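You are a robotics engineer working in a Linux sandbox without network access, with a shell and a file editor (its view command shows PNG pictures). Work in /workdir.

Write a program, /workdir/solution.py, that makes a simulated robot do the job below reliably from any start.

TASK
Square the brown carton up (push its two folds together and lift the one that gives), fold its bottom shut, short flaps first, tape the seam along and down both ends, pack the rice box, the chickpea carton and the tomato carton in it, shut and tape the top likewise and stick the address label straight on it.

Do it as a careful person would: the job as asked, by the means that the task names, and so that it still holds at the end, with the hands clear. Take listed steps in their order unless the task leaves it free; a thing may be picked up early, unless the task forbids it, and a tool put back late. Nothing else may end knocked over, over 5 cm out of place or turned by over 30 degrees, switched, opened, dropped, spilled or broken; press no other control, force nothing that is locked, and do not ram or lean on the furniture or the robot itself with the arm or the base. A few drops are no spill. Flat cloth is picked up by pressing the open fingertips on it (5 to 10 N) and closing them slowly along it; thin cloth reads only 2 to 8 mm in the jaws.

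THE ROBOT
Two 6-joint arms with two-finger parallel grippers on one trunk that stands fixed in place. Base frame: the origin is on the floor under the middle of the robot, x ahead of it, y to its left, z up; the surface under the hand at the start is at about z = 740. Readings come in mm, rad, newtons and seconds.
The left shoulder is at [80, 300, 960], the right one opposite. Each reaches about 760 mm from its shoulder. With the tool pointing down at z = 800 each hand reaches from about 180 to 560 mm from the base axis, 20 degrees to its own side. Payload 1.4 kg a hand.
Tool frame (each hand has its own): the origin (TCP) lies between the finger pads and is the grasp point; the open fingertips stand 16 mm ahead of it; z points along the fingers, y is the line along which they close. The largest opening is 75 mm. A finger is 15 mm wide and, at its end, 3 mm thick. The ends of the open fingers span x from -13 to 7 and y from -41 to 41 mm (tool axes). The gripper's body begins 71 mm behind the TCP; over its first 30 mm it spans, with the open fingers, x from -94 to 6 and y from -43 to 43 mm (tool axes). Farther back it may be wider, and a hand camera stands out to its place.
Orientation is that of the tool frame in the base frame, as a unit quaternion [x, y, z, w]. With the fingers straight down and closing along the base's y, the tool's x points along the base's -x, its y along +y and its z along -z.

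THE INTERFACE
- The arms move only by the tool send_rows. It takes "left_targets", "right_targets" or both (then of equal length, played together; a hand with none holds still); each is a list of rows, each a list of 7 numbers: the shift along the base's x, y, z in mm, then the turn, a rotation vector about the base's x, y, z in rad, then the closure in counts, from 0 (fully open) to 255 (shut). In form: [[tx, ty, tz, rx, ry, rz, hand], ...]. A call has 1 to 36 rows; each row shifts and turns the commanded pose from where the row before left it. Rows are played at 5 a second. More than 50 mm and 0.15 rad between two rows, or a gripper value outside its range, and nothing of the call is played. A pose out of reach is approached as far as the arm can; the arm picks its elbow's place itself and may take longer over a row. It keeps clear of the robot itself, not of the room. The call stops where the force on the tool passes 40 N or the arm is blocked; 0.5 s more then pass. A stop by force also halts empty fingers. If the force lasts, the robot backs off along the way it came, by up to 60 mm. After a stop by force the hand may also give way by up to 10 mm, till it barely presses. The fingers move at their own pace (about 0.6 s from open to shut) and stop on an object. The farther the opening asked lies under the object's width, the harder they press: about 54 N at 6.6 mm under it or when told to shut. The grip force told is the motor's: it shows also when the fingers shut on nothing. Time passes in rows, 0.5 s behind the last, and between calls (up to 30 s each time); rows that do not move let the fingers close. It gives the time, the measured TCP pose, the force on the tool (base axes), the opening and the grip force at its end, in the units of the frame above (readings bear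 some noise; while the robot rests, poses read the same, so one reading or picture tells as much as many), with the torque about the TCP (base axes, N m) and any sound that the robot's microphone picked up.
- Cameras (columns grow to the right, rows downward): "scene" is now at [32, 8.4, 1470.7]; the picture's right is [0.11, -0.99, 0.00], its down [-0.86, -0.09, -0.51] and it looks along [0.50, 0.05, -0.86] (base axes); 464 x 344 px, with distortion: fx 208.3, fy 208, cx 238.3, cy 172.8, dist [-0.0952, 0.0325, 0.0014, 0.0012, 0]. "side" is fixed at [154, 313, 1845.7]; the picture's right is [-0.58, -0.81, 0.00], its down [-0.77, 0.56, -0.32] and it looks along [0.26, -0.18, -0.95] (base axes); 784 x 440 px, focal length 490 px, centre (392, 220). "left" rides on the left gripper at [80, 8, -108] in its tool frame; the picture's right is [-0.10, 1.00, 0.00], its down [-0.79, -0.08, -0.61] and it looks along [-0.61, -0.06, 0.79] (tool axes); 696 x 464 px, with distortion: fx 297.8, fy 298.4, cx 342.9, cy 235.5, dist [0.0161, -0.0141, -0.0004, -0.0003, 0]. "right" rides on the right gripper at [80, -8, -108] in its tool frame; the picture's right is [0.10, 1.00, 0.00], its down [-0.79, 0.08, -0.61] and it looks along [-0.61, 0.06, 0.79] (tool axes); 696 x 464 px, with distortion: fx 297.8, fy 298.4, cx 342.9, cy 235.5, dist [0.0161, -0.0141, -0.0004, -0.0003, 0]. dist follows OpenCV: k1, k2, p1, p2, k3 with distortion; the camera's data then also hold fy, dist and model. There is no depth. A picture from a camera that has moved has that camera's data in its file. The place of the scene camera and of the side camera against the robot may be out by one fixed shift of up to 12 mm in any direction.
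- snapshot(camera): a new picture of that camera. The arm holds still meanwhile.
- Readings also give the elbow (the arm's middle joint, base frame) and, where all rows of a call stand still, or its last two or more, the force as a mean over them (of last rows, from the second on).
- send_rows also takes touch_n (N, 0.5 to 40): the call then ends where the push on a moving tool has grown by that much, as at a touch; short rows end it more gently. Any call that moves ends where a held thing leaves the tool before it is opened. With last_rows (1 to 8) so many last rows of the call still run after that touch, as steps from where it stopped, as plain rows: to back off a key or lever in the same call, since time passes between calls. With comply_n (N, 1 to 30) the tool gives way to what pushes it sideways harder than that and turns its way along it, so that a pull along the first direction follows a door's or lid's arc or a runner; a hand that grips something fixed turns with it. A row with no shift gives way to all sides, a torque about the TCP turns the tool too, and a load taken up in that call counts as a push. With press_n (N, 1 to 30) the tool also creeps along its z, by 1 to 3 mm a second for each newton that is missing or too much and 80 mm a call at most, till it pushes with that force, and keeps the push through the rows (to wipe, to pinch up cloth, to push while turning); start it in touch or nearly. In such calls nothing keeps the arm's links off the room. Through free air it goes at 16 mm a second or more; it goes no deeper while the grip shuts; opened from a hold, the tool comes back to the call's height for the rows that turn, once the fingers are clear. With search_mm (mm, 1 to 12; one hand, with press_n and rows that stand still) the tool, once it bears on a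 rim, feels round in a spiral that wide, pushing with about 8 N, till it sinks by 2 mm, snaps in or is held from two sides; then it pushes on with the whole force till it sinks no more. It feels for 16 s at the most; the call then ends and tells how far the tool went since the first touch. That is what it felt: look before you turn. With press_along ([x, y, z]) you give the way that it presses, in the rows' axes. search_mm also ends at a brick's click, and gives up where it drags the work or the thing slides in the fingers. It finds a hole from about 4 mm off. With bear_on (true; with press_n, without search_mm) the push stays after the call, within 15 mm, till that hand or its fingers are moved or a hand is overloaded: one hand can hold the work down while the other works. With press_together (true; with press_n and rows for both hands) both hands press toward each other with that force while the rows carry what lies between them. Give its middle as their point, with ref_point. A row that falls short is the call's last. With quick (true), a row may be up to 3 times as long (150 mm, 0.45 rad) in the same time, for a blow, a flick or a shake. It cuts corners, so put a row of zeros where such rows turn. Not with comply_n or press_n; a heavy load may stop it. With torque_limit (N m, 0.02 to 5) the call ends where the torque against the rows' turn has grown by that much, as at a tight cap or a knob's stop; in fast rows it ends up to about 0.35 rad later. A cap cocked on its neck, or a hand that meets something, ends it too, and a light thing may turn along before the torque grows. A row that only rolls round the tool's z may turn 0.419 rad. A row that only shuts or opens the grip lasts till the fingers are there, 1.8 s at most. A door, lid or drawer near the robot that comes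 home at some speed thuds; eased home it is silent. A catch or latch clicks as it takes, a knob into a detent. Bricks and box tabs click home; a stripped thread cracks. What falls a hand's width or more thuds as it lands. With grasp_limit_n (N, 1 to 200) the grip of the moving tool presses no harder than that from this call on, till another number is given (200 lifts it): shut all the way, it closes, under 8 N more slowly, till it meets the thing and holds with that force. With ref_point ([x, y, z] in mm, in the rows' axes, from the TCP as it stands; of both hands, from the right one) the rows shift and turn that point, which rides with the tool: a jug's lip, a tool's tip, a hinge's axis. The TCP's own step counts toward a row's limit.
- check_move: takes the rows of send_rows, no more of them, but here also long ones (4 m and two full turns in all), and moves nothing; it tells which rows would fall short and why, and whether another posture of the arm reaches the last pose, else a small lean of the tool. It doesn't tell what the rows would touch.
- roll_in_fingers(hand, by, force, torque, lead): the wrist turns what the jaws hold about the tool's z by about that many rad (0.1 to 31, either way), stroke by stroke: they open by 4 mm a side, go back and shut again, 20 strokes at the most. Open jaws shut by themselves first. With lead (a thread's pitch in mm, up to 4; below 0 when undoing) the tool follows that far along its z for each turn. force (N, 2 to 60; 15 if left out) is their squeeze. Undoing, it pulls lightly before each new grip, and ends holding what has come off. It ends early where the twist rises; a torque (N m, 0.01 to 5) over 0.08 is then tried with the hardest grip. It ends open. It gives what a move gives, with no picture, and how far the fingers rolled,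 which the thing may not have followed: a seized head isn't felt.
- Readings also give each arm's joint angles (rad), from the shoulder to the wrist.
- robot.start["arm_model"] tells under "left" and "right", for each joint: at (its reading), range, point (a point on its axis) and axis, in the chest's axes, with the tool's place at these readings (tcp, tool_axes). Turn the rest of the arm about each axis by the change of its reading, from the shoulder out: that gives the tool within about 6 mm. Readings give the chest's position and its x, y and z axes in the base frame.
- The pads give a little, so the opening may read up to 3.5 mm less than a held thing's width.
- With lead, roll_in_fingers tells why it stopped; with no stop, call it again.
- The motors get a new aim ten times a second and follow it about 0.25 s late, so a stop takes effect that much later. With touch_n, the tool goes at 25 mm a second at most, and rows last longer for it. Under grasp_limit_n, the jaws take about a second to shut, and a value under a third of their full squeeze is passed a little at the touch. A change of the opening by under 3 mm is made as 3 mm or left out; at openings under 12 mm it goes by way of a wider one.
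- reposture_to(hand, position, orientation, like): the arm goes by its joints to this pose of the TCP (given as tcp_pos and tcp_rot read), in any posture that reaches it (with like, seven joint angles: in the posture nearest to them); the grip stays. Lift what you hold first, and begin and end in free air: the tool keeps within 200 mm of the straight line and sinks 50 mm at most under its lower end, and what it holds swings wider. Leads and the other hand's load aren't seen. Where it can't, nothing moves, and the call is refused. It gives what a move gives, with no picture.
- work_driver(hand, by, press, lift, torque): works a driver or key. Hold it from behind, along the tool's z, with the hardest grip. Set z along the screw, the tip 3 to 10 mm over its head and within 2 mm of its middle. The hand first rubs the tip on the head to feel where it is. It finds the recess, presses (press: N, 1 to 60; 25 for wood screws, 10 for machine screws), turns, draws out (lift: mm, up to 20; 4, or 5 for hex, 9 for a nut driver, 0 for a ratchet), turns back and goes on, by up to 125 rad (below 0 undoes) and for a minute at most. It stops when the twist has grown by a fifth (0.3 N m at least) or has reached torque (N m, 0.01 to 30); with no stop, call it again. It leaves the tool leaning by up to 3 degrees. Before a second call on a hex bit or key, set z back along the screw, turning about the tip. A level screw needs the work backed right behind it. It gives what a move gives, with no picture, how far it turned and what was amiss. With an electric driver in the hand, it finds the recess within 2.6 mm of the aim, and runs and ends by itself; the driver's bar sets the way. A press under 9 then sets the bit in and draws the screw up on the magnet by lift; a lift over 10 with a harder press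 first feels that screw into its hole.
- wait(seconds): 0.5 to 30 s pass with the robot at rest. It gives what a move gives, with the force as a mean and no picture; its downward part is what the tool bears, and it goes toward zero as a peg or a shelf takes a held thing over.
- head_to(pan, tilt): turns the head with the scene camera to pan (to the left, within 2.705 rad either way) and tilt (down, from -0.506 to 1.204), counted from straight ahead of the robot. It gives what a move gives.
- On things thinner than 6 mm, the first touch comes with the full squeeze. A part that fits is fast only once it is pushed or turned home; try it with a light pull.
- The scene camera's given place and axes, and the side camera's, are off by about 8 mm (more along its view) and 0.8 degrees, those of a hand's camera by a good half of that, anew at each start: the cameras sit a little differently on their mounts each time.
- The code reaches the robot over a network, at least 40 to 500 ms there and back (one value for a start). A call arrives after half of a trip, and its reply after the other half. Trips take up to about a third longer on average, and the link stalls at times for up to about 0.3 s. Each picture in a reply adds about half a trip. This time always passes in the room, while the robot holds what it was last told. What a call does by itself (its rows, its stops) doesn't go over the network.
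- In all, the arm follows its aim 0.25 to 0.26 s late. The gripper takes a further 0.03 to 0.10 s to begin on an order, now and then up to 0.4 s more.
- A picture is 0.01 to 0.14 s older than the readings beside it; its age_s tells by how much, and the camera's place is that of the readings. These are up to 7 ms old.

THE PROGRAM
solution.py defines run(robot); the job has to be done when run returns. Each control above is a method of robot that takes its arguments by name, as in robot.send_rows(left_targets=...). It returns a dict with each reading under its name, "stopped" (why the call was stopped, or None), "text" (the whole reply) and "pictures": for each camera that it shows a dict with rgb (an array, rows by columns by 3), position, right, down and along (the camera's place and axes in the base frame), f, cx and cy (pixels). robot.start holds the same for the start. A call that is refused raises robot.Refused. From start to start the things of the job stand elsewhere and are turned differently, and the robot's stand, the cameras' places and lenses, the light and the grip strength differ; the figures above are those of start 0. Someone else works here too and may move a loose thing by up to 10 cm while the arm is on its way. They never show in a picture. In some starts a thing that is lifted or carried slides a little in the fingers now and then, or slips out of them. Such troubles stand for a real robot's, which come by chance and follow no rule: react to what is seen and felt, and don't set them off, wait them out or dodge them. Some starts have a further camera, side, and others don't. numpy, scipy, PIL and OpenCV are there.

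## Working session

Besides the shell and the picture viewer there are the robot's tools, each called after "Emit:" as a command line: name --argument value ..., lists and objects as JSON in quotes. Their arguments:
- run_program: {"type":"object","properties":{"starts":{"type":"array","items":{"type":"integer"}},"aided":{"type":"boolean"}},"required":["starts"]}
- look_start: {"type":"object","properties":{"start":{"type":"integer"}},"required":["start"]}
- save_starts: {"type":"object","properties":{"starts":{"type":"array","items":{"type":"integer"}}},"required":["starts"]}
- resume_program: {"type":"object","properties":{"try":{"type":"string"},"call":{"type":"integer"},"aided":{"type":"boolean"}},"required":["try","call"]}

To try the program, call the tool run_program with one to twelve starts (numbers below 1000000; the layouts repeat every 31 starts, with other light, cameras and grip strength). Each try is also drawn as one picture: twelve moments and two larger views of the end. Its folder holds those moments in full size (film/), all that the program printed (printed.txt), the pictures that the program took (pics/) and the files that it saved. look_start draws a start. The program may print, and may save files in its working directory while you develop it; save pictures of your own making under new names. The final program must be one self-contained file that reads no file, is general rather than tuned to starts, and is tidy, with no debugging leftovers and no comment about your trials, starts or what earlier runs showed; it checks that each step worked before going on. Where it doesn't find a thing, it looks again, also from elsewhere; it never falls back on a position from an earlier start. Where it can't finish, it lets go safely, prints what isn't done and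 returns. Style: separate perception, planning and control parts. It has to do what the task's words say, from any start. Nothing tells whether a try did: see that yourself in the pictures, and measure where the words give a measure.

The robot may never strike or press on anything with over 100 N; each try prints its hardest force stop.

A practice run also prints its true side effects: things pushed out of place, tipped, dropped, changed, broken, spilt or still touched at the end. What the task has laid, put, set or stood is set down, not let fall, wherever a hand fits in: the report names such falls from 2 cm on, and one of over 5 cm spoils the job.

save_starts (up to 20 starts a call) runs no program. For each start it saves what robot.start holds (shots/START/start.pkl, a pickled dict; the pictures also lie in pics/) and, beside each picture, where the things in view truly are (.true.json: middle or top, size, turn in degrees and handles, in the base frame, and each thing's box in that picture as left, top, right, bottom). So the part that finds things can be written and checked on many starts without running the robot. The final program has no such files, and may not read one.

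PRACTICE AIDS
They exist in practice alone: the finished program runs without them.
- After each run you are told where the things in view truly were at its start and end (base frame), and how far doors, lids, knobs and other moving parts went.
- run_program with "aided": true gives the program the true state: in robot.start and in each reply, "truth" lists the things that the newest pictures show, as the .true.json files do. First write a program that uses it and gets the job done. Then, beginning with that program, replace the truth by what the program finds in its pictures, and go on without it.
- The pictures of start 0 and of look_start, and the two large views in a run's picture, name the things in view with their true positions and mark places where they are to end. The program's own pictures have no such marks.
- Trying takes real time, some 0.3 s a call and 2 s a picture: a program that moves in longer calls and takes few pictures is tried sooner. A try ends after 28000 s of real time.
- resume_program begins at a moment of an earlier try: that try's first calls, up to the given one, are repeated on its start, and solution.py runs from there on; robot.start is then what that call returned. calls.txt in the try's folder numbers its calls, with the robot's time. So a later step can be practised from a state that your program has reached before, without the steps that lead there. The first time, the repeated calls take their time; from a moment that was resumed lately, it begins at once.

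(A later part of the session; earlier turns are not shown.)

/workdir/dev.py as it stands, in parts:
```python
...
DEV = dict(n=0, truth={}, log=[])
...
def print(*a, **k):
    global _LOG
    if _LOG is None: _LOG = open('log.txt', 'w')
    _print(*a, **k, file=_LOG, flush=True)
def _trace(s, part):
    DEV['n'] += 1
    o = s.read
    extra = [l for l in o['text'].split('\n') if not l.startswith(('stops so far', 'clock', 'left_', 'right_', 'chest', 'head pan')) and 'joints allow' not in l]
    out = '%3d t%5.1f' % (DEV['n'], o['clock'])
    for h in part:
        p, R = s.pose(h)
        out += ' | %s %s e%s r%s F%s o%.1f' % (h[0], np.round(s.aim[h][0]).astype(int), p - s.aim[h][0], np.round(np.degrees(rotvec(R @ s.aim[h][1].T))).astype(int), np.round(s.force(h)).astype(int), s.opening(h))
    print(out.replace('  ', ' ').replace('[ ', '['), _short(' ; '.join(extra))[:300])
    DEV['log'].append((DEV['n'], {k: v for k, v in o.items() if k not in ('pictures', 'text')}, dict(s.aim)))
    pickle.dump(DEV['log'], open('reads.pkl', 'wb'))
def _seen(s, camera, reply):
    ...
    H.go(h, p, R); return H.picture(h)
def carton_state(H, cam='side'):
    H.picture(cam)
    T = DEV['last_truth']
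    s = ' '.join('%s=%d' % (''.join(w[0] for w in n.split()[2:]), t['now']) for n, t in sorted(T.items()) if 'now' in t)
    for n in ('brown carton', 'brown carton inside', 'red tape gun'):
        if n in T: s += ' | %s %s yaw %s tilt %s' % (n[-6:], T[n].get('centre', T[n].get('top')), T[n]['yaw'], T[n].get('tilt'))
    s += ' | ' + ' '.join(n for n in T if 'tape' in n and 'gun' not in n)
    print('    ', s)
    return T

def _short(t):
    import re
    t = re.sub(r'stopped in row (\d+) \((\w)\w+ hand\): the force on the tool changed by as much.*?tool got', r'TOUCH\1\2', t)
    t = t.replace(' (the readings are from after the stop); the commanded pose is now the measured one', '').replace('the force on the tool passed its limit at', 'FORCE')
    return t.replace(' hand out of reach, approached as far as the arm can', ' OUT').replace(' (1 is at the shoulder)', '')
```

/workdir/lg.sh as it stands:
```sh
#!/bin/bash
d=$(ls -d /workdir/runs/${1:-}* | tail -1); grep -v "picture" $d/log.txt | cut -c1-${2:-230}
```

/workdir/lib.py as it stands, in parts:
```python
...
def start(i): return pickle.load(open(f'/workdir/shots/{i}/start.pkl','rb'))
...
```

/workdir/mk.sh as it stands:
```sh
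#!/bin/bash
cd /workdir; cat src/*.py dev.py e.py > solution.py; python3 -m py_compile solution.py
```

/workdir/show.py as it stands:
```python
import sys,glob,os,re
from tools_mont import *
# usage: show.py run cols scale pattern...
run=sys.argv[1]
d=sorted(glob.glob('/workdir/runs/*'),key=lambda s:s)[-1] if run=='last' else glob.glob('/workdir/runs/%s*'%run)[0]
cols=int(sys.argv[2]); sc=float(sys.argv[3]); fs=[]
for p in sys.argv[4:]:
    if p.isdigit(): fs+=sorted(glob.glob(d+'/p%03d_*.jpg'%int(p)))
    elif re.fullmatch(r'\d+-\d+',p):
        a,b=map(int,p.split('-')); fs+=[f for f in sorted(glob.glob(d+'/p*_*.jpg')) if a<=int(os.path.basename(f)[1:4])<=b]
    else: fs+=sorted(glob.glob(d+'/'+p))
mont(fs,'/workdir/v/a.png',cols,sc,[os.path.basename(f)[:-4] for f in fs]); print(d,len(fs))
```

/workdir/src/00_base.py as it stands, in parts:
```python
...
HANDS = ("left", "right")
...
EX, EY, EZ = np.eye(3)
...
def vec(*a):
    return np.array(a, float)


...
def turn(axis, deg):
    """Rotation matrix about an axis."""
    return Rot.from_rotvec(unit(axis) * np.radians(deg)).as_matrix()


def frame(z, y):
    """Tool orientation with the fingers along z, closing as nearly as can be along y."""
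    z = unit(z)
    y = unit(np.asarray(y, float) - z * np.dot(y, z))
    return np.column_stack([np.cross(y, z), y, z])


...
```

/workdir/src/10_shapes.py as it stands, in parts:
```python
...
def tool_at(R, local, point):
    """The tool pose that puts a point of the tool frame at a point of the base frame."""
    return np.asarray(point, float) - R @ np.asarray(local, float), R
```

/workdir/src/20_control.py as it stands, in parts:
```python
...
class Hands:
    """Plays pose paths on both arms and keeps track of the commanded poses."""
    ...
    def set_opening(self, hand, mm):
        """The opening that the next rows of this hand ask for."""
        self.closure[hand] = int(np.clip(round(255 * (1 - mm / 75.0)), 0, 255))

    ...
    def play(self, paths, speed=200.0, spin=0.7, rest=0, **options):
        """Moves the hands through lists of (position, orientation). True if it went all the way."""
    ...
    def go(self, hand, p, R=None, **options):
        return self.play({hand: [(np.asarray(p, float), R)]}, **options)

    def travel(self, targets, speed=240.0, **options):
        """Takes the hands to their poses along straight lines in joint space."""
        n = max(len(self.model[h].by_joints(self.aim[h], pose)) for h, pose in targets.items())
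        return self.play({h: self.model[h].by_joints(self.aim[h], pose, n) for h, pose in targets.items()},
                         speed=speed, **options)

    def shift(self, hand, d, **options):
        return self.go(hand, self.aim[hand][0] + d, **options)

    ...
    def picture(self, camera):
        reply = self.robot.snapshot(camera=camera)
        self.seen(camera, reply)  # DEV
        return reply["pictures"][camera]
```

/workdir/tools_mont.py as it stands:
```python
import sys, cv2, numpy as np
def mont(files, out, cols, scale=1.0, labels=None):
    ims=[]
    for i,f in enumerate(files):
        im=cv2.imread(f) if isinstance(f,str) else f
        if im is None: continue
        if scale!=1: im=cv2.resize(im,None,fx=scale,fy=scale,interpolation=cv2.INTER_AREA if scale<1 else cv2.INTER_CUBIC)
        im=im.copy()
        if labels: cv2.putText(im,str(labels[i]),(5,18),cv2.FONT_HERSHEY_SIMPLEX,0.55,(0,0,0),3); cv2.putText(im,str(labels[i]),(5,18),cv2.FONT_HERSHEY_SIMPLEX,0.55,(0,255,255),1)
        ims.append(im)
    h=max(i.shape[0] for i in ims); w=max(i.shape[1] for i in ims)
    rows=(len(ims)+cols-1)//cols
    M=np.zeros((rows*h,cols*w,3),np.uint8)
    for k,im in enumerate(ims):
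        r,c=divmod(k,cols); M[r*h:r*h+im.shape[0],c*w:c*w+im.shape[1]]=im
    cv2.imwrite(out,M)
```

```bash
cd /workdir; ./lg.sh "" 170; python3 show.py last 3 0.8 'p*left.jpg' 'p*right.jpg' 'p*scene.jpg'
```

```text
 1 t 4.3 | l [517 233 863] e[-1.4 0.2 -0.3] r[0 0 0] F[-2 -1 0] o0.0 | r [370 -157 878] e[0.4 -0.  0.6] r[0 0 0] F[2 0 -1] o75.0 
 2 t 5.9 | l [517 233 773] e[2. -0.7 2.3] r[0 0 0] F[0 0 1] o0.0 | r [370 -157 788] e[1.7 -1.2 -0.6] r[0 0 0] F[0 1 0] o75.0 
 3 t 8.1 | l [518 231 752] e[0. 0. 0.] r[0 0 0] F[1 -1 1] o0.0 TOUCH1l
 4 t 9.1 | l [518 231 754] e[0.1 0.7 -1.7] r[0 0 0] F[0 -1 0] o0.0 
 5 t 11.0 | r [372 -158 771] e[0. 0. 0.] r[0 0 0] F[1 0 1] o75.0 TOUCH1r
 6 t 12.0 | r [372 -158 773] e[-0.6 0.6 -0.1] r[0 0 0] F[0 0 -1] o75.0 
[518.4 224.  741.2] [ 361.1 -185.8  745.4]
 7 t 13.8 | l [512 220 754] e[3.2 3.7 -2.1] r[1 -1 0] F[1 2 2] o0.0 | r [376 -142 773] e[-1.2 -0.8 0.5] r[0 0 0] F[-1 0 0] o75.0 
     bbf=0 btf=0 bw=178 fbf=0 lbf=0 ltf=0 lw=2 rbf=0 rtf=0 rw=2 | carton [470.0, 98.0, 742.0] yaw -111.0 tilt 0 | inside [428.0, 114.0, 828.0] yaw -111.0 tilt None | 
 11 t 16.7 | r [376 -141 787] e[-0.7 0.1 -0.6] r[0 0 0] F[0 0 -1] o75.0 
     bbf=0 btf=0 bw=178 fbf=0 lbf=0 ltf=0 lw=2 rbf=0 rtf=0 rw=2 | carton [470.0, 98.0, 742.0] yaw -111.0 tilt 0 | inside [428.0, 114.0, 828.0] yaw -111.0 tilt None | 
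 13 t 18.7 | r [377 -138 807] e[-0.3 -0.4 -1.1] r[0 0 0] F[0 0 -1] o75.0 
     bbf=0 btf=0 bw=178 fbf=0 lbf=0 ltf=0 lw=2 rbf=0 rtf=0 rw=2 | carton [470.0, 98.0, 742.0] yaw -111.0 tilt 0 | inside [428.0, 114.0, 828.0] yaw -111.0 tilt None | 
 15 t 21.1 | r [382 -127 841] e[0.3 1.3 -0.5] r[0 0 0] F[0 0 0] o75.0 
     bbf=0 btf=0 bw=178 fbf=0 lbf=0 ltf=0 lw=2 rbf=0 rtf=0 rw=2 | carton [470.0, 98.0, 742.0] yaw -111.0 tilt 0 | inside [428.0, 114.0, 828.0] yaw -111.0 tilt None | 
 17 t 23.9 | r [394 -96 887] e[-2.6 0. -1.9] r[0 0 0] F[0 1 -1] o75.0 
     bbf=0 bw=178 fbf=0 ftf=0 lbf=0 ltf=0 lw=2 rbf=0 rtf=0 rw=2 | carton [470.0, 98.0, 742.0] yaw -111.0 tilt 0 | inside [428.0, 114.0, 828.0] yaw -111.0 tilt None | 
 19 t 26.7 | r [416 -39 923] e[-2.2 -0.2 -1.2] r[0 0 0] F[-1 -1 -1] o75.0 
     bbf=0 btf=0 bw=178 fbf=0 ftf=0 lbf=0 ltf=0 lw=2 rbf=0 rw=2 | carton [470.0, 98.0, 742.0] yaw -111.0 tilt 0 | inside [428.0, 114.0, 828.0] yaw -111.0 tilt None | 
 21 t 29.3 | r [436 14 931] e[0.8 0.1 -0.2] r[0 0 0] F[-2 0 1] o75.0 
     bbf=0 btf=0 bw=178 fbf=0 ftf=0 lbf=0 ltf=0 lw=2 rw=2 | carton [470.0, 98.0, 742.0] yaw -111.0 tilt 0 | inside [428.0, 114.0, 828.0] yaw -111.0 tilt None | 
 23 t 31.8 | r [451 55 924] e[0.4 -0.4 1.4] r[0 0 0] F[-1 -2 -1] o75.0 
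     bbf=0 btf=0 bw=178 fbf=0 ftf=0 lbf=0 ltf=0 lw=2 rw=2 | carton [470.0, 98.0, 742.0] yaw -111.0 tilt 0 | inside [428.0, 114.0, 828.0] yaw -111.0 tilt None | 
 28 t 36.3 | r [430 -1 964] e[-1.1 -0.8 -0.9] r[0 0 0] F[2 1 -1] o75.0 
     bbf=0 btf=0 bw=178 fbf=0 ftf=0 lbf=0 ltf=0 lw=2 | carton [470.0, 98.0, 742.0] yaw -111.0 tilt 0 | inside [428.0, 114.0, 828.0] yaw -111.0 tilt None | pe gun [493.0, 
 30 t 39.1 | r [408 -57 964] e[-1.5 -0.2 -2.5] r[0 0 0] F[2 1 0] o75.0 
     bbf=0 btf=0 bw=178 fbf=0 ftf=0 lbf=0 ltf=0 lw=2 | carton [470.0, 98.0, 742.0] yaw -111.0 tilt 0 | inside [428.0, 114.0, 828.0] yaw -111.0 tilt None | pe gun [493.0, 
 32 t 41.0 | l [523 248 854] e[-0.9 -1.5 -0.7] r[0 0 0] F[-1 0 -1] o0.0 
     bbf=0 btf=0 bw=178 fbf=0 ftf=0 lbf=0 ltf=0 lw=2 | carton [470.0, 98.0, 742.0] yaw -111.0 tilt 0 | inside [428.0, 114.0, 828.0] yaw -111.0 tilt None | pe gun [493.0, 
/workdir/runs/009_start11 6
```

View /workdir/v/a.png

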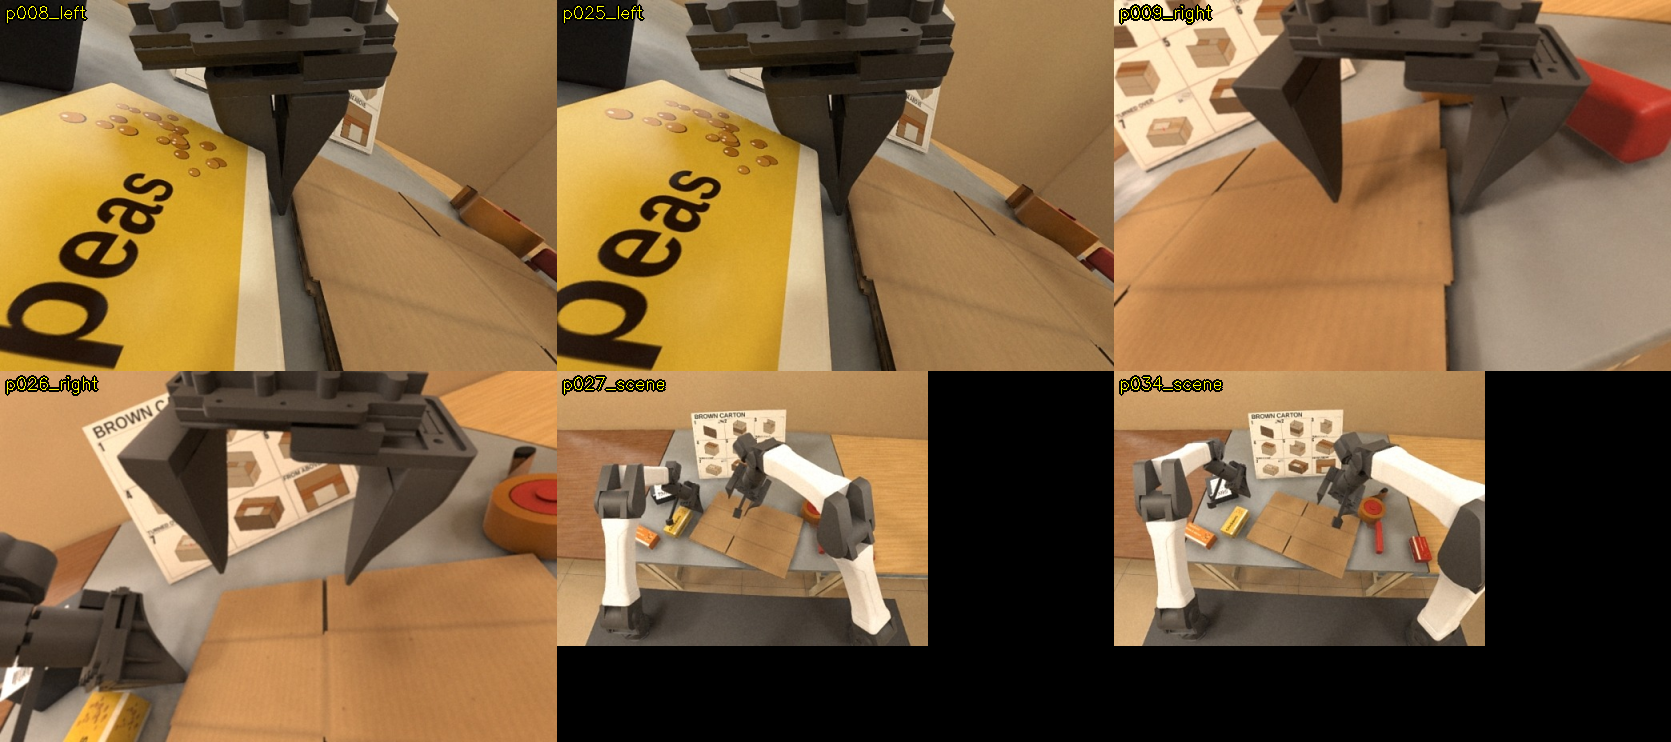

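```bash
cd /workdir; python3 - <<'E'
s=open('/workdir/dev.py').read()
s=s[:s.index('def carton_state')]+'''def carton_state(H, cam='side'):
    H.picture(cam)
    T = DEV['last_truth']
    s = ' '.join('%s=%d' % (''.join(w[0] for w in n.split()[2:]), t['now']) for n, t in sorted(T.items()) if 'now' in t)
    for n in ('brown carton inside',) + tuple(DEV.get('watch', ())):
        if n in T: s += ' | %s %s y%d t%s' % (n[-6:], np.array(T[n].get('centre', T[n].get('top'))).astype(int), T[n]['yaw'], T[n].get('tilt', ''))
    s += ' | ' + ' '.join(str(T[n]) for n in T if 'tape' in n and 'gun' not in n)
    print('    ', s)
    return T
'''+s[s.index('def _short'):]
open('/workdir/dev.py','w').write(s)
E
cat > e.py <<'E'
def run(robot):
    H=Hands(robot)
    c=vec(470,98,740); yaw=-111
    a=-turn(EZ,yaw)[:,0]; b=np.cross(a,EZ)
    H.set_opening('left',0); H.set_opening('right',75)
    H.shift('right',a*30,touch_n=8)
    H.shift('right',a*2,rest=2)
    H.picture('right');carton_state(H)
    p0=H.aim['right'][0]
    for th in (5,12,25,45,70,90,105):
        r=170-1
        t=np.radians(th)
        H.go('right',p0+a*(170-r*np.cos(t))+EZ*(r*np.sin(t)-th*0.1),speed=60,rest=2)
        carton_state(H)
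    H.picture('left'); H.picture('right'); H.picture('scene')
    H.shift('right',-a*60+EZ*40,speed=40); carton_state(H)
    H.shift('right',-a*60+EZ*0,speed=40); carton_state(H)
    H.shift('left',a*30+EZ*100); carton_state(H); H.picture('scene')
E
./mk.sh
```

```text
(no output)
```

Emit:
resume_program --try "009_start11" --call 7 --aided true

```text
start 11: the program ran to its end; ended at 45 s after 28 calls; force stops 0; side effects: none; picture: runs/010_start11/film.png
truly, at the start (base frame, mm): brown carton middle [470.0, 98.0, 742.0], turned -111.0 degrees; rice box middle [381.0, 443.0, 760.0], turned -113.0 degrees; brown carton inside top [428.0, 114.0, 828.0], turned -111.0 degrees; chickpea carton middle [451.0, 305.0, 761.0], turned -19.0 degrees; tomato carton middle [362.0, -436.0, 759.0], turned -179.0 degrees; address label middle [592.0, 394.0, 815.0], turned -65.0 degrees; brown carton back bottom flap middle [322.0, -28.0, 752.0], turned to 0.0 degrees (shut 90.0, open 0.0); brown carton right bottom flap middle [313.0, -62.0, 745.0], turned to -0.0 degrees (shut 90.0, open 0.0); brown carton back wall middle [410.0, -61.0, 752.0], turned to 178.0 degrees (shut 90.0, open 0.0); brown carton front bottom flap middle [382.0, 131.0, 742.0], turned to 0.0 degrees (shut 90.0, open 0.0); brown carton back top flap middle [498.0, -94.0, 752.0], turned to 0.0 degrees (shut 90.0, open 0.0); brown carton left bottom flap middle [398.0, 163.0, 749.0], turned to 0.0 degrees (shut 90.0, open 0.0); brown carton left wall middle [482.0, 131.0, 749.0], turned to 2.0 degrees (shut 90.0, open 0.0); red tape gun middle [493.0, -269.0, 769.0], turned -7.0 degrees; brown carton front top flap middle [557.0, 66.0, 742.0], turned to 0.0 degrees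 (shut 90.0, open 0.0); brown carton left top flap middle [566.0, 100.0, 749.0], turned to 0.0 degrees (shut 90.0, open 0.0)
truly, at the end (base frame, mm): rice box middle [381.0, 443.0, 760.0], turned -113.0 degrees; brown carton inside top [428.0, 130.0, 829.0], turned -113.0 degrees; chickpea carton middle [451.0, 305.0, 761.0], turned -19.0 degrees; tomato carton middle [362.0, -436.0, 759.0], turned -179.0 degrees; address label middle [592.0, 394.0, 815.0], turned -65.0 degrees; brown carton left wall middle [483.0, 145.0, 749.0], turned to 2.0 degrees (shut 90.0, open 0.0); brown carton left bottom flap middle [400.0, 181.0, 748.0], turned to 0.4 degrees (shut 90.0, open 0.0); brown carton left top flap middle [565.0, 110.0, 748.0], turned to 0.4 degrees (shut 90.0, open 0.0); label feeder middle [616.0, 405.0, 777.0], turned -65.0 degrees; brown carton front bottom flap middle [382.0, 150.0, 742.0], turned to -0.0 degrees (shut 90.0, open 0.0); brown carton front top flap middle [555.0, 76.0, 742.0], turned to -0.0 degrees (shut 90.0, open 0.0); brown carton back wall middle [402.0, -43.0, 752.0], turned to 178.0 degrees (shut 90.0, open 0.0); brown carton back top flap middle [488.0, -80.0, 751.0], turned to 0.5 degrees (shut 90.0, open 0.0); brown carton back bottom flap middle [316.0, -6.0, 751.0], turned to 0.5 degrees (shut 90.0, open 0.0); red tape gun middle [493.0, -269.0, 769.0], turned -7.0 degrees; leaflet middle [830.0, 71.0, 873.0], turned -83.0 degrees
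truly, parts that move: brown carton back bottom flap turns from 90 (shut) to 0 (open) degrees: 0 at the start, 0 to 0.5 on the way, 0.5 at the end; brown carton right bottom flap turns from 90 (shut) to 0 (open) degrees: -0 at the start, -0.1 to -0 on the way, -0.1 at the end; brown carton back wall turns from 90 (shut) to 0 (open) degrees: 178 at the start, 178 to 178 on the way, 178 at the end; brown carton front bottom flap turns from 90 (shut) to 0 (open) degrees: 0 at the start, 0 to 0 on the way, -0 at the end; brown carton back top flap turns from 90 (shut) to 0 (open) degrees: 0 at the start, 0 to 0.5 on the way, 0.5 at the end; brown carton left bottom flap turns from 90 (shut) to 0 (open) degrees: 0 at the start, 0 to 0.4 on the way, 0.4 at the end; brown carton left wall turns from 90 (shut) to 0 (open) degrees: 2 at the start, 2 to 2 on the way, 2 at the end; brown carton front top flap turns from 90 (shut) to 0 (open) degrees: 0 at the start, -0.1 to 0 on the way, -0 at the end
```

```bash
cd /workdir; ./lg.sh "" 170; python3 show.py last 3 0.8 'p*left.jpg' 'p*right.jpg' 'p*scene.jpg'
```

```text
 1 t 15.8 | r [386 -115 774] e[-6.1 -10.7 -3.6] r[-3 1 0] F[-1 -4 -1] o75.0 
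 2 t 17.2 | r [386 -113 774] e[-6.9 -12.2 -4. ] r[-4 2 0] F[-2 -4 4] o75.0 
     bbf=0 btf=0 bw=178 fbf=0 ftf=0 lbf=0 ltf=0 lw=2 rbf=0 | inside [429 121 829] y-111 t | 
 5 t 19.7 | r [387 -112 788] e[-8.5 -12.9 -6.2] r[-4 2 0] F[-1 -5 0] o75.0 
     bbf=0 btf=0 bw=178 fbf=0 ftf=0 lbf=0 ltf=0 lw=2 rbf=0 | inside [430 123 832] y-111 t | 
 7 t 21.7 | r [388 -109 808] e[-9.8 -14.  -8.1] r[-4 2 0] F[-1 -6 0] o75.0 
     bbf=0 btf=0 bw=178 fbf=0 ftf=0 lbf=0 ltf=0 lw=2 rbf=0 | inside [432 127 837] y-111 t | 
 9 t 24.1 | r [392 -98 843] e[-14.1 -19.  -9.8] r[-6 3 0] F[-3 -6 1] o75.0 
     bbf=0 btf=0 bw=178 fbf=0 ftf=0 lbf=0 ltf=0 lw=2 rbf=0 | inside [434 136 847] y-111 t | 
 11 t 26.8 | r [404 -66 889] e[-22.9 -36.3 -13.6] r[-10  5  0] F[-4 -11  3] o75.0 
     bbf=0 btf=0 bw=178 fbf=0 ftf=0 lbf=0 ltf=0 lw=2 rbf=0 | inside [439 148 858] y-111 t | 
 13 t 29.7 | r [426 -9 926] e[-43.7 -70. -18. ] r[-18  9  1] F[-6 -17  6] o75.0 
     bbf=0 btf=0 bw=178 fbf=0 ftf=0 lbf=0 ltf=0 lw=2 rbf=0 | inside [444 165 867] y-112 t | 
 15 t 32.1 | r [374 -77 920] e[0. 0. 0.] r[0 0 0] F[2 1 0] o75.0 stopped in row 6 (right hand): the arm was blocked (hand on something outside); the commanded pose is now
     bbf=0 btf=0 bw=178 fbf=0 ftf=0 lbf=0 ltf=0 lw=2 rbf=0 | inside [428 130 829] y-113 t | 
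 17 t 34.6 | r [411 -21 916] e[0. 0. 0.] r[0 0 0] F[-2 -2 -1] o75.0 right OUT: row 5 (row 5: joint 4 at its end; short by 12.0 mm and 0.0 rad)
     bbf=0 btf=0 bw=178 fbf=0 ftf=0 lbf=0 ltf=0 lw=2 rbf=0 | inside [428 130 829] y-113 t | 
 22 t 39.2 | r [390 -77 956] e[-6.2 -3.5 1.6] r[-1 1 0] F[2 1 0] o75.0 
     bbf=0 btf=0 bw=178 fbf=0 ftf=0 lbf=0 ltf=0 lw=2 | inside [428 130 829] y-113 t | 
 24 t 42.0 | r [368 -133 956] e[-7.3 -3.1 0.7] r[-1 1 0] F[2 1 0] o75.0 
     bbf=0 btf=0 bw=178 fbf=0 ftf=0 lbf=0 ltf=0 lw=2 | inside [428 130 829] y-113 t | 
 26 t 43.8 | l [526 252 852] e[2.7 5.7 -2.8] r[2 0 1] F[0 0 -1] o0.0 
     bbf=0 btf=0 bw=178 fbf=0 ftf=0 lbf=0 ltf=0 lw=2 | inside [428 130 829] y-113 t | 
/workdir/runs/010_start11 5
```

View /workdir/v/a.png

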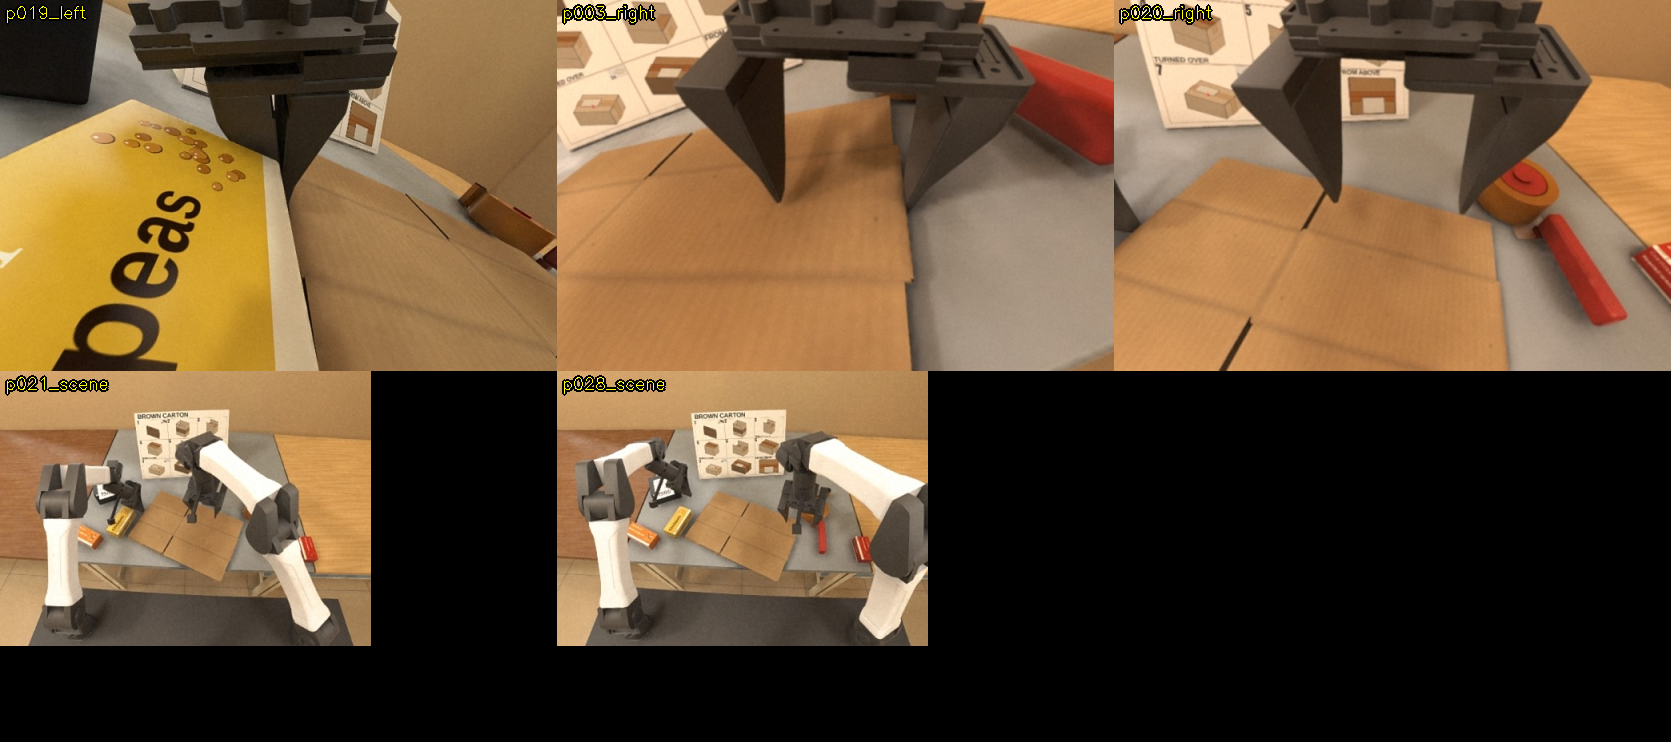

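```bash
cd /workdir
cat > e.py <<'E'
def run(robot):
    H=Hands(robot)
    T={t['name']:t for t in robot.start['truth']}
    c=np.array(T['brown carton']['centre']); c[2]=740; yaw=T['brown carton']['yaw']
    a=-turn(EZ,yaw)[:,0]; b=np.cross(a,EZ)
    g=T['red tape gun']; Rg=turn(EZ,g['yaw']); pg=np.array(g['centre'])+Rg@vec(-80,-17,-3); Rr=frame(-EZ,Rg[:,1])
    k=T['chickpea carton']; pk=np.array(k['centre'])+EZ*2; Rk=turn(turn(EZ,k['yaw'])[:,1],-10)@frame(-EZ,turn(EZ,k['yaw'])[:,1])
    H.travel({'left':(pk+EZ*100,Rk),'right':(pg+EZ*100,Rr)})
    H.play({'left':[(pk,Rk)],'right':[(pg,Rr)]},speed=100)
    H.set_opening('left',0); H.set_opening('right',0)
    H.play({'left':[(pk,Rk)],'right':[(pg,Rr)]},rest=4)
    dk=vec(10,260,0); dg=vec(50,-75,0)
    H.play({'left':[(pk+EZ*70,Rk),(pk+EZ*70+dk,turn(EZ,40)@Rk),(pk+dk,turn(EZ,40)@Rk)],'right':[(pg+EZ*40,Rr),(pg+EZ*40+dg,Rr),(pg+dg,Rr)]},speed=150)
    H.set_opening('left',75); H.set_opening('right',75)
    H.play({h:[H.aim[h]] for h in HANDS},rest=3)
    H.play({h:[(H.aim[h][0]+EZ*90,None)] for h in HANDS})
    RL=turn(b,-45)@turn(a,-15)@frame(-EZ,a); RR=turn(b,45)@frame(-EZ,a)
    tl=vec(1,0,16); tr=tl
    H.set_opening('left',0); H.set_opening('right',0)
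    pl=c+a*135; pr=c-a*304
    H.travel({'left':tool_at(RL,tl,pl+EZ*110),'right':tool_at(RR,tr,pr+EZ*110)})
    H.play({'left':[tool_at(RL,tl,pl+EZ*20)],'right':[tool_at(RR,tr,pr+EZ*20)]},rest=1)
    for h in HANDS:
        H.shift(h,-EZ*35,touch_n=5)
    H.play({'left':[(H.aim['left'][0]+EZ*1,None)],'right':[(H.aim['right'][0]+EZ*8,None)]},rest=1)
    H.picture('left'); H.picture('right'); H.picture('scene')
    for i in range(7):
        H.play({'left':[(H.aim['left'][0]-a*(14 if i==0 else 8),None)],'right':[(H.aim['right'][0]+a*(24 if i==0 else 8),None)]},speed=30,rest=2)
        carton_state(H)
        if i in (1,4,6): H.picture('left'); H.picture('right')
E
./mk.sh; python3 dry.py 11
```

```text
2 {'right roll': (1, 4)}
3 {'left chic': (-26, 0), 'right roll': (1, 4), 'right handle': (-13, 4)}
4 {'left chic': (-12, 0), 'right handle': (-13, 0)}
5 {'right roll': (-13, 3), 'right handle': (3, 3)}
6 {'right roll': (-1, 0)}
8 {'right handle': (-4, 2)}
9 {'left chic': (4, 0)}
10 {'right handle': (-22, 0)}
11 {'left chic': (4, 0), 'right handle': (-14, 1)}
15 {'left chic': (4, 5), 'right handle': (-14, 5)}
17 {'left chic': (3, 0), 'right handle': (-10, 0)}
21 {'left chic': (3, 0), 'right handle': (-3, 0)}
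23 {'left chic': (3, 3)}
25 {'left chic': (2, 1)}
29 {'left chic': (2, 0)}
31 {'left chic': (3, 0)}
calls 34 t 27.400000000000002
```

Emit:
run_program --starts '[11]' --aided true

```text
start 11: the program ran to its end; ended at 43 s after 34 calls; force stops 2, the hardest at 47 N; side effects: kit carton right is still touched; kit carton is still touched; picture: runs/011_start11/film.png
truly, at the start (base frame, mm): brown carton middle [470.0, 98.0, 742.0], turned -111.0 degrees; rice box middle [381.0, 443.0, 760.0], turned -113.0 degrees; brown carton inside top [428.0, 114.0, 828.0], turned -111.0 degrees; chickpea carton middle [451.0, 305.0, 761.0], turned -19.0 degrees; tomato carton middle [362.0, -436.0, 759.0], turned -179.0 degrees; address label middle [592.0, 394.0, 815.0], turned -65.0 degrees; brown carton back bottom flap middle [322.0, -28.0, 752.0], turned to 0.0 degrees (shut 90.0, open 0.0); brown carton right bottom flap middle [313.0, -62.0, 745.0], turned to -0.0 degrees (shut 90.0, open 0.0); brown carton back wall middle [410.0, -61.0, 752.0], turned to 178.0 degrees (shut 90.0, open 0.0); brown carton front bottom flap middle [382.0, 131.0, 742.0], turned to 0.0 degrees (shut 90.0, open 0.0); brown carton back top flap middle [498.0, -94.0, 752.0], turned to 0.0 degrees (shut 90.0, open 0.0); brown carton left bottom flap middle [398.0, 163.0, 749.0], turned to 0.0 degrees (shut 90.0, open 0.0); brown carton left wall middle [482.0, 131.0, 749.0], turned to 2.0 degrees (shut 90.0, open 0.0); red tape gun middle [493.0, -269.0, 769.0], turned -7.0 degrees; brown carton front top flap middle [557.0, 66.0, 742.0], turned to 0.0 degrees (shut 90.0, open 0.0); brown carton left top flap middle [566.0, 100.0, 749.0], turned to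 0.0 degrees (shut 90.0, open 0.0)
truly, at the end (base frame, mm): brown carton middle [476.0, 111.0, 745.0], turned -111.0 degrees; rice box middle [381.0, 443.0, 760.0], turned -113.0 degrees; brown carton inside top [433.0, 125.0, 832.0], turned -111.0 degrees; chickpea carton middle [461.0, 566.0, 761.0], turned 21.0 degrees; tomato carton middle [362.0, -436.0, 759.0], turned -179.0 degrees; address label middle [592.0, 394.0, 815.0], turned -65.0 degrees; brown carton left wall middle [488.0, 143.0, 753.0], turned to 2.0 degrees (shut 90.0, open 0.0); brown carton right wall middle [401.0, -80.0, 742.0], turned to 2.0 degrees (shut 90.0, open 0.0); brown carton right bottom flap middle [317.0, -47.0, 742.0], turned to 0.1 degrees (shut 90.0, open 0.0); brown carton left bottom flap middle [405.0, 176.0, 753.0], turned to 0.0 degrees (shut 90.0, open 0.0); brown carton back wall middle [413.0, -48.0, 750.0], turned to 178.0 degrees (shut 90.0, open 0.0); brown carton left top flap middle [572.0, 110.0, 753.0], turned to 0.0 degrees (shut 90.0, open 0.0); brown carton back bottom flap middle [326.0, -13.0, 750.0], turned to 0.0 degrees (shut 90.0, open 0.0); brown carton front bottom flap middle [388.0, 145.0, 745.0], turned to -0.0 degrees (shut 90.0, open 0.0); brown carton front top flap middle [563.0, 76.0, 745.0], turned to -0.0 degrees (shut 90.0, open 0.0); brown carton back top flap middle [501.0, -82.0, 750.0], turned to 0.0 degrees (shut 90.0, open 0.0)
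truly, parts that move: brown carton back bottom flap turns from 90 (shut) to 0 (open) degrees: 0 at the start, 0 to 0 on the way, 0 at the end; brown carton right bottom flap turns from 90 (shut) to 0 (open) degrees: -0 at the start, -0 to 0.1 on the way, 0.1 at the end; brown carton back wall turns from 90 (shut) to 0 (open) degrees: 178 at the start, 178 to 178 on the way, 178 at the end; brown carton front bottom flap turns from 90 (shut) to 0 (open) degrees: 0 at the start, 0 to 0 on the way, -0 at the end; brown carton back top flap turns from 90 (shut) to 0 (open) degrees: 0 at the start, 0 to 0 on the way, 0 at the end; brown carton left bottom flap turns from 90 (shut) to 0 (open) degrees: 0 at the start, 0 to 0 on the way, 0 at the end; brown carton left wall turns from 90 (shut) to 0 (open) degrees: 2 at the start, 2 to 2 on the way, 2 at the end; brown carton front top flap turns from 90 (shut) to 0 (open) degrees: 0 at the start, 0 to 0 on the way, -0 at the end
```

```bash
cd /workdir; ./lg.sh "" 170; python3 show.py last 3 0.8 'p*left.jpg' 'p*right.jpg' 'p*scene.jpg'
```

```text
 1 t 3.1 | l [451 305 863] e[0.7 1.5 2.4] r[0 0 0] F[-2 -1 0] o75.0 | r [412 -276 866] e[0.1 -1.8 -0. ] r[0 0 0] F[0 0 -1] o75.0 
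 2 t 4.9 | l [451 305 763] e[0.9 -0.3 1.8] r[0 0 0] F[0 0 1] o75.0 | r [412 -276 766] e[0.9 -1.4 0.6] r[0 0 0] F[0 0 0] o75.0 
 3 t 7.1 | l [451 305 763] e[0.9 -0.4 1.6] r[0 0 0] F[0 0 2] o56.2 | r [412 -276 766] e[0.7 -1.8 0.3] r[0 0 0] F[0 0 3] o21.9 
 4 t 10.9 | l [461 565 763] e[-1.1 0.7 2.8] r[0 0 0] F[1 -1 4] o56.0 | r [462 -351 766] e[-0.7 0.3 1. ] r[0 0 0] F[2 0 3] o21.9 
 5 t 13.8 | l [461 565 763] e[-0.6 0.1 3.8] r[0 0 0] F[-1 0 -1] o75.0 | r [462 -351 766] e[-1.2 0.3 1.1] r[0 0 0] F[1 -1 0] o74.9 
 6 t 15.3 | l [461 565 853] e[0.1 0.2 -1.3] r[0 0 0] F[-1 -1 -1] o75.0 | r [462 -351 856] e[1.8 -0.2 -1.5] r[0 0 0] F[2 -1 -1] o74.9 
 7 t 18.1 | l [519 236 861] e[0.4 1.3 -1. ] r[0 0 0] F[2 0 0] o0.0 | r [358 -197 861] e[0.6 0.9 -2.1] r[0 0 0] F[0 0 1] o0.0 
 8 t 19.7 | l [519 236 771] e[-2.4 -0.6 -1. ] r[0 0 0] F[-1 0 0] o0.0 | r [358 -197 771] e[2.2 1.6 -1.5] r[0 0 0] F[-1 0 0] o0.0 
 9 t 21.9 | l [517 233 750] e[0. 0. 0.] r[0 0 0] F[2 2 1] o0.0 TOUCH1l
 10 t 23.8 | r [359 -194 753] e[0. 0. 0.] r[0 0 0] F[1 0 0] o0.0 TOUCH1r
 11 t 25.0 | l [517 233 751] e[1. 0.2 0.6] r[0 0 0] F[0 0 0] o0.0 | r [359 -194 761] e[0.5 0.2 -0.3] r[0 0 0] F[0 -1 -1] o0.0 
 15 t 28.2 | l [512 220 751] e[1.6 3.6 -0.8] r[0 -1 0] F[3 3 1] o0.0 | r [368 -172 761] e[-1.2 -5.2 -3.6] r[-2 0 0] F[-1 -3 2] o0.0 
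     bbf=0 btf=0 bw=178 fbf=0 ftf=0 lbf=0 ltf=0 lw=2 rbf=0 rw=2 | inside [429 118 831] y-111 t | 
 17 t 30.3 | l [509 213 751] e[4.6 9. -1. ] r[1 -2 0] F[3 9 4] o0.0 | r [371 -164 761] e[-3.3 -9.1 -6.2] r[-3 1 0] F[-3 -7 3] o0.0 
     bbf=0 btf=0 bw=178 fbf=0 ftf=0 lbf=0 ltf=0 lw=2 rbf=0 rw=2 | inside [430 119 833] y-111 t | 
 21 t 33.1 | l [506 205 751] e[7. 14.9 -1.5] r[3 -2 0] F[3 13 7] o0.0 | r [373 -157 761] e[-6.5 -14.2 -7.5] r[-4 2 -1] F[-6 -22 16] o0.0 
     bbf=0 btf=0 bw=178 fbf=0 ftf=0 lbf=0 ltf=0 lw=2 rbf=0 rw=2 | inside [430 119 833] y-111 t | 
 23 t 35.0 | l [516 225 750] e[0. 0. 0.] r[0 0 0] F[0 5 4] o0.0 | r [358 -167 754] e[0. 0. 0.] r[0 0 0] F[0 -8 7] o0.0 stopped in row 4 (right hand): FORCE 40 N
     bbf=0 btf=0 bw=178 fbf=0 ftf=0 lbf=0 ltf=0 lw=2 rbf=0 rw=2 | inside [432 121 833] y-111 t | 
 25 t 37.1 | l [514 217 750] e[2.6 6.2 -0.3] r[1 -1 0] F[2 10 6] o0.0 | r [361 -160 754] e[-3. -5.8 -0.2] r[-1 1 0] F[-4 -18 16] o0.0 
     bbf=0 btf=0 bw=178 fbf=0 ftf=0 lbf=0 ltf=0 lw=2 rbf=0 rw=2 | inside [432 121 833] y-111 t | 
 29 t 40.0 | l [511 210 750] e[6.1 12.9 -0.5] r[3 -1 0] F[2 15 10] o0.0 | r [364 -152 754] e[-9.3 -8.1 -0.6] r[-1 2 0] F[-8 -24 22] o0.0 
     bbf=0 btf=0 bw=178 fbf=0 ftf=0 lbf=0 ltf=0 lw=2 rbf=0 rw=2 | inside [432 123 833] y-111 t | 
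 31 t 41.5 | l [519 228 751] e[0. 0. 0.] r[0 0 0] F[-1 2 3] o0.0 | r [354 -162 754] e[0. 0. 0.] r[0 0 0] F[1 -6 8] o0.0 stopped in row 2 (right hand): FORCE 47 N
     bbf=0 btf=0 bw=178 fbf=0 ftf=0 lbf=0 ltf=0 lw=2 rbf=0 rw=2 | inside [433 125 832] y-111 t | 
/workdir/runs/011_start11 9
```

View /workdir/v/a.png

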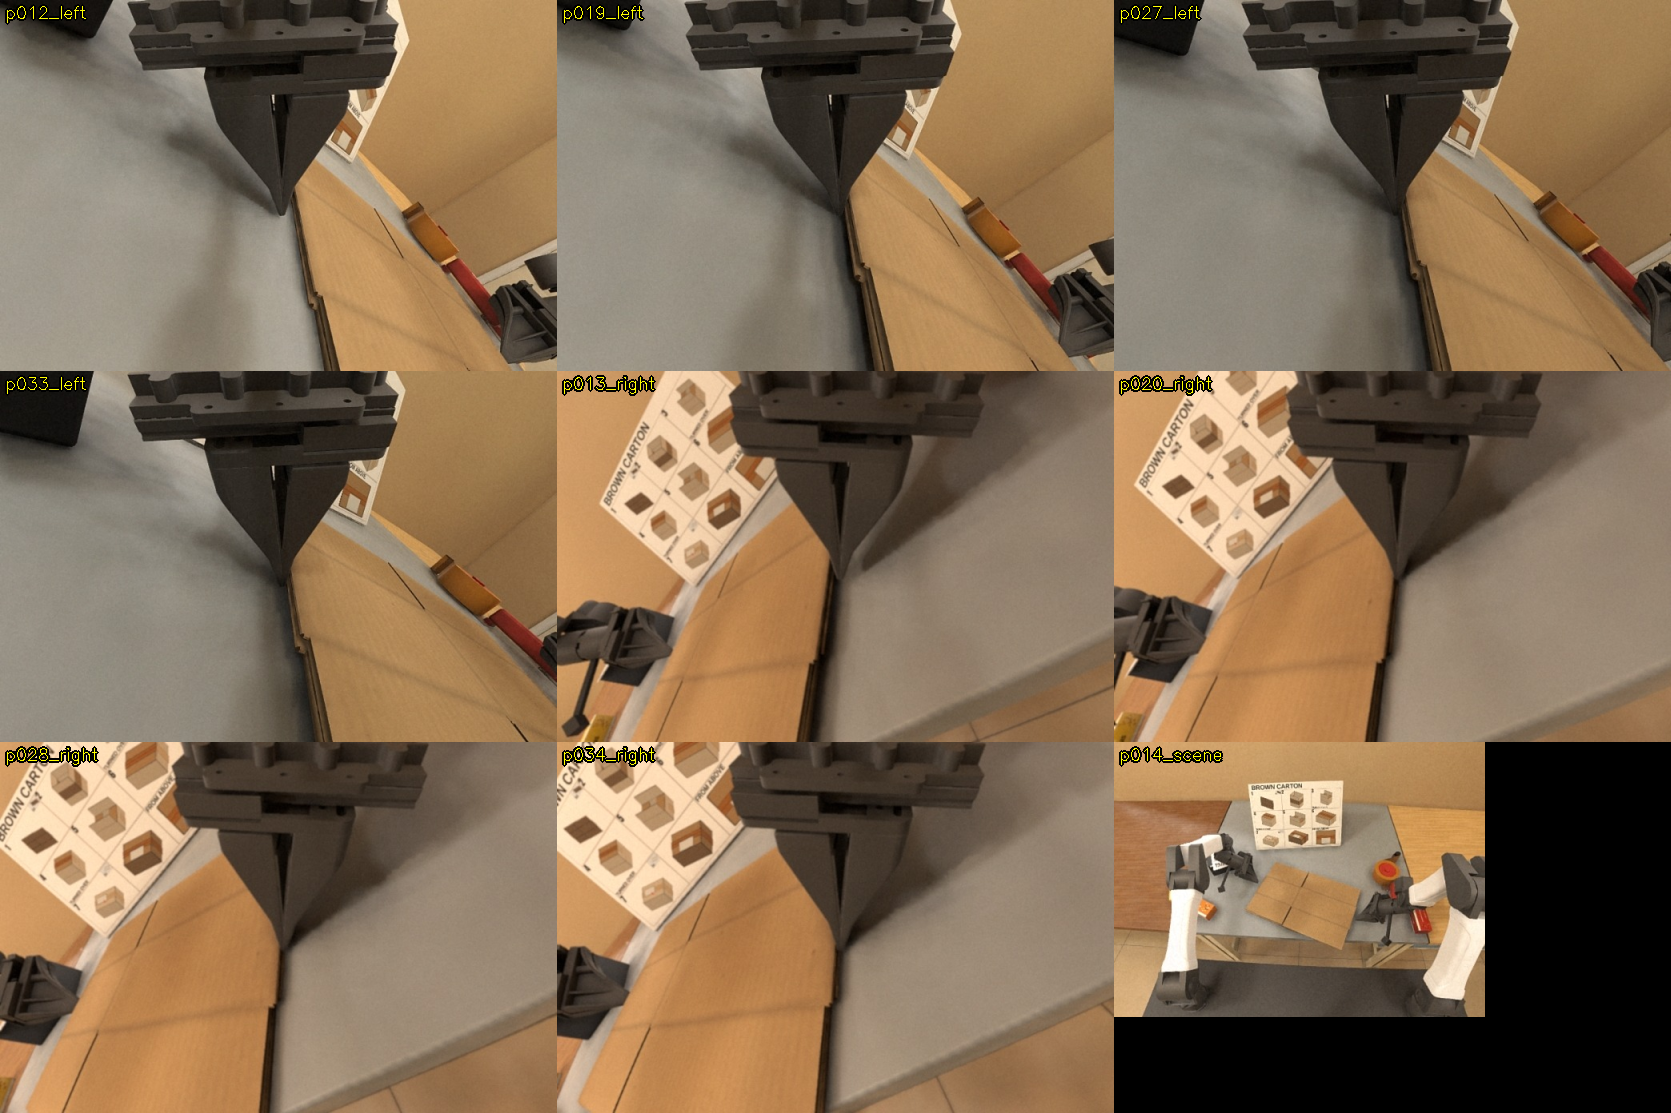

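```bash
cd /workdir; python3 - <<'E'
s=open('/workdir/dev.py').read()
s+='''
def resume(robot, run, call):
    """Hands with the aims that an earlier try had at that call."""
    import glob
    H = Hands(robot)
    log = pickle.load(open(glob.glob('/workdir/runs/%s*' % run)[0] + '/reads.pkl', 'rb'))
    DEV['log'] = [x for x in log if x[0] <= call]
    e = DEV['log'][-1]
    H.aim = dict(e[2])
    if len(e) > 3: H.closure = dict(e[3])
    DEV['n'] = call
    return H
'''
s=s.replace("dict(s.aim)))\n","dict(s.aim), dict(s.closure)))\n")
open('/workdir/dev.py','w').write(s)
E
cat > e.py <<'E'
def run(robot):
    H=resume(robot,'011',15)
    c=vec(470,98,740); yaw=-111
    a=-turn(EZ,yaw)[:,0]; b=np.cross(a,EZ)
    def both(dl,dr,**k): return H.play({'left':[(H.aim['left'][0]+dl,None)],'right':[(H.aim['right'][0]+dr,None)]},**k)
    both(-a*4+EZ*2,a*4+EZ*3,speed=30,rest=1); carton_state(H)
    both(EZ*15,EZ*15,speed=30,rest=1); carton_state(H)
    for i in range(9):
        ok=both(-a*6+EZ*5,a*6+EZ*5,speed=30,rest=2)
        T=carton_state(H)
        if i in (1,4,6): H.picture('left'); H.picture('right')
        if not ok: break
E
./mk.sh
```

```text
(no output)
```

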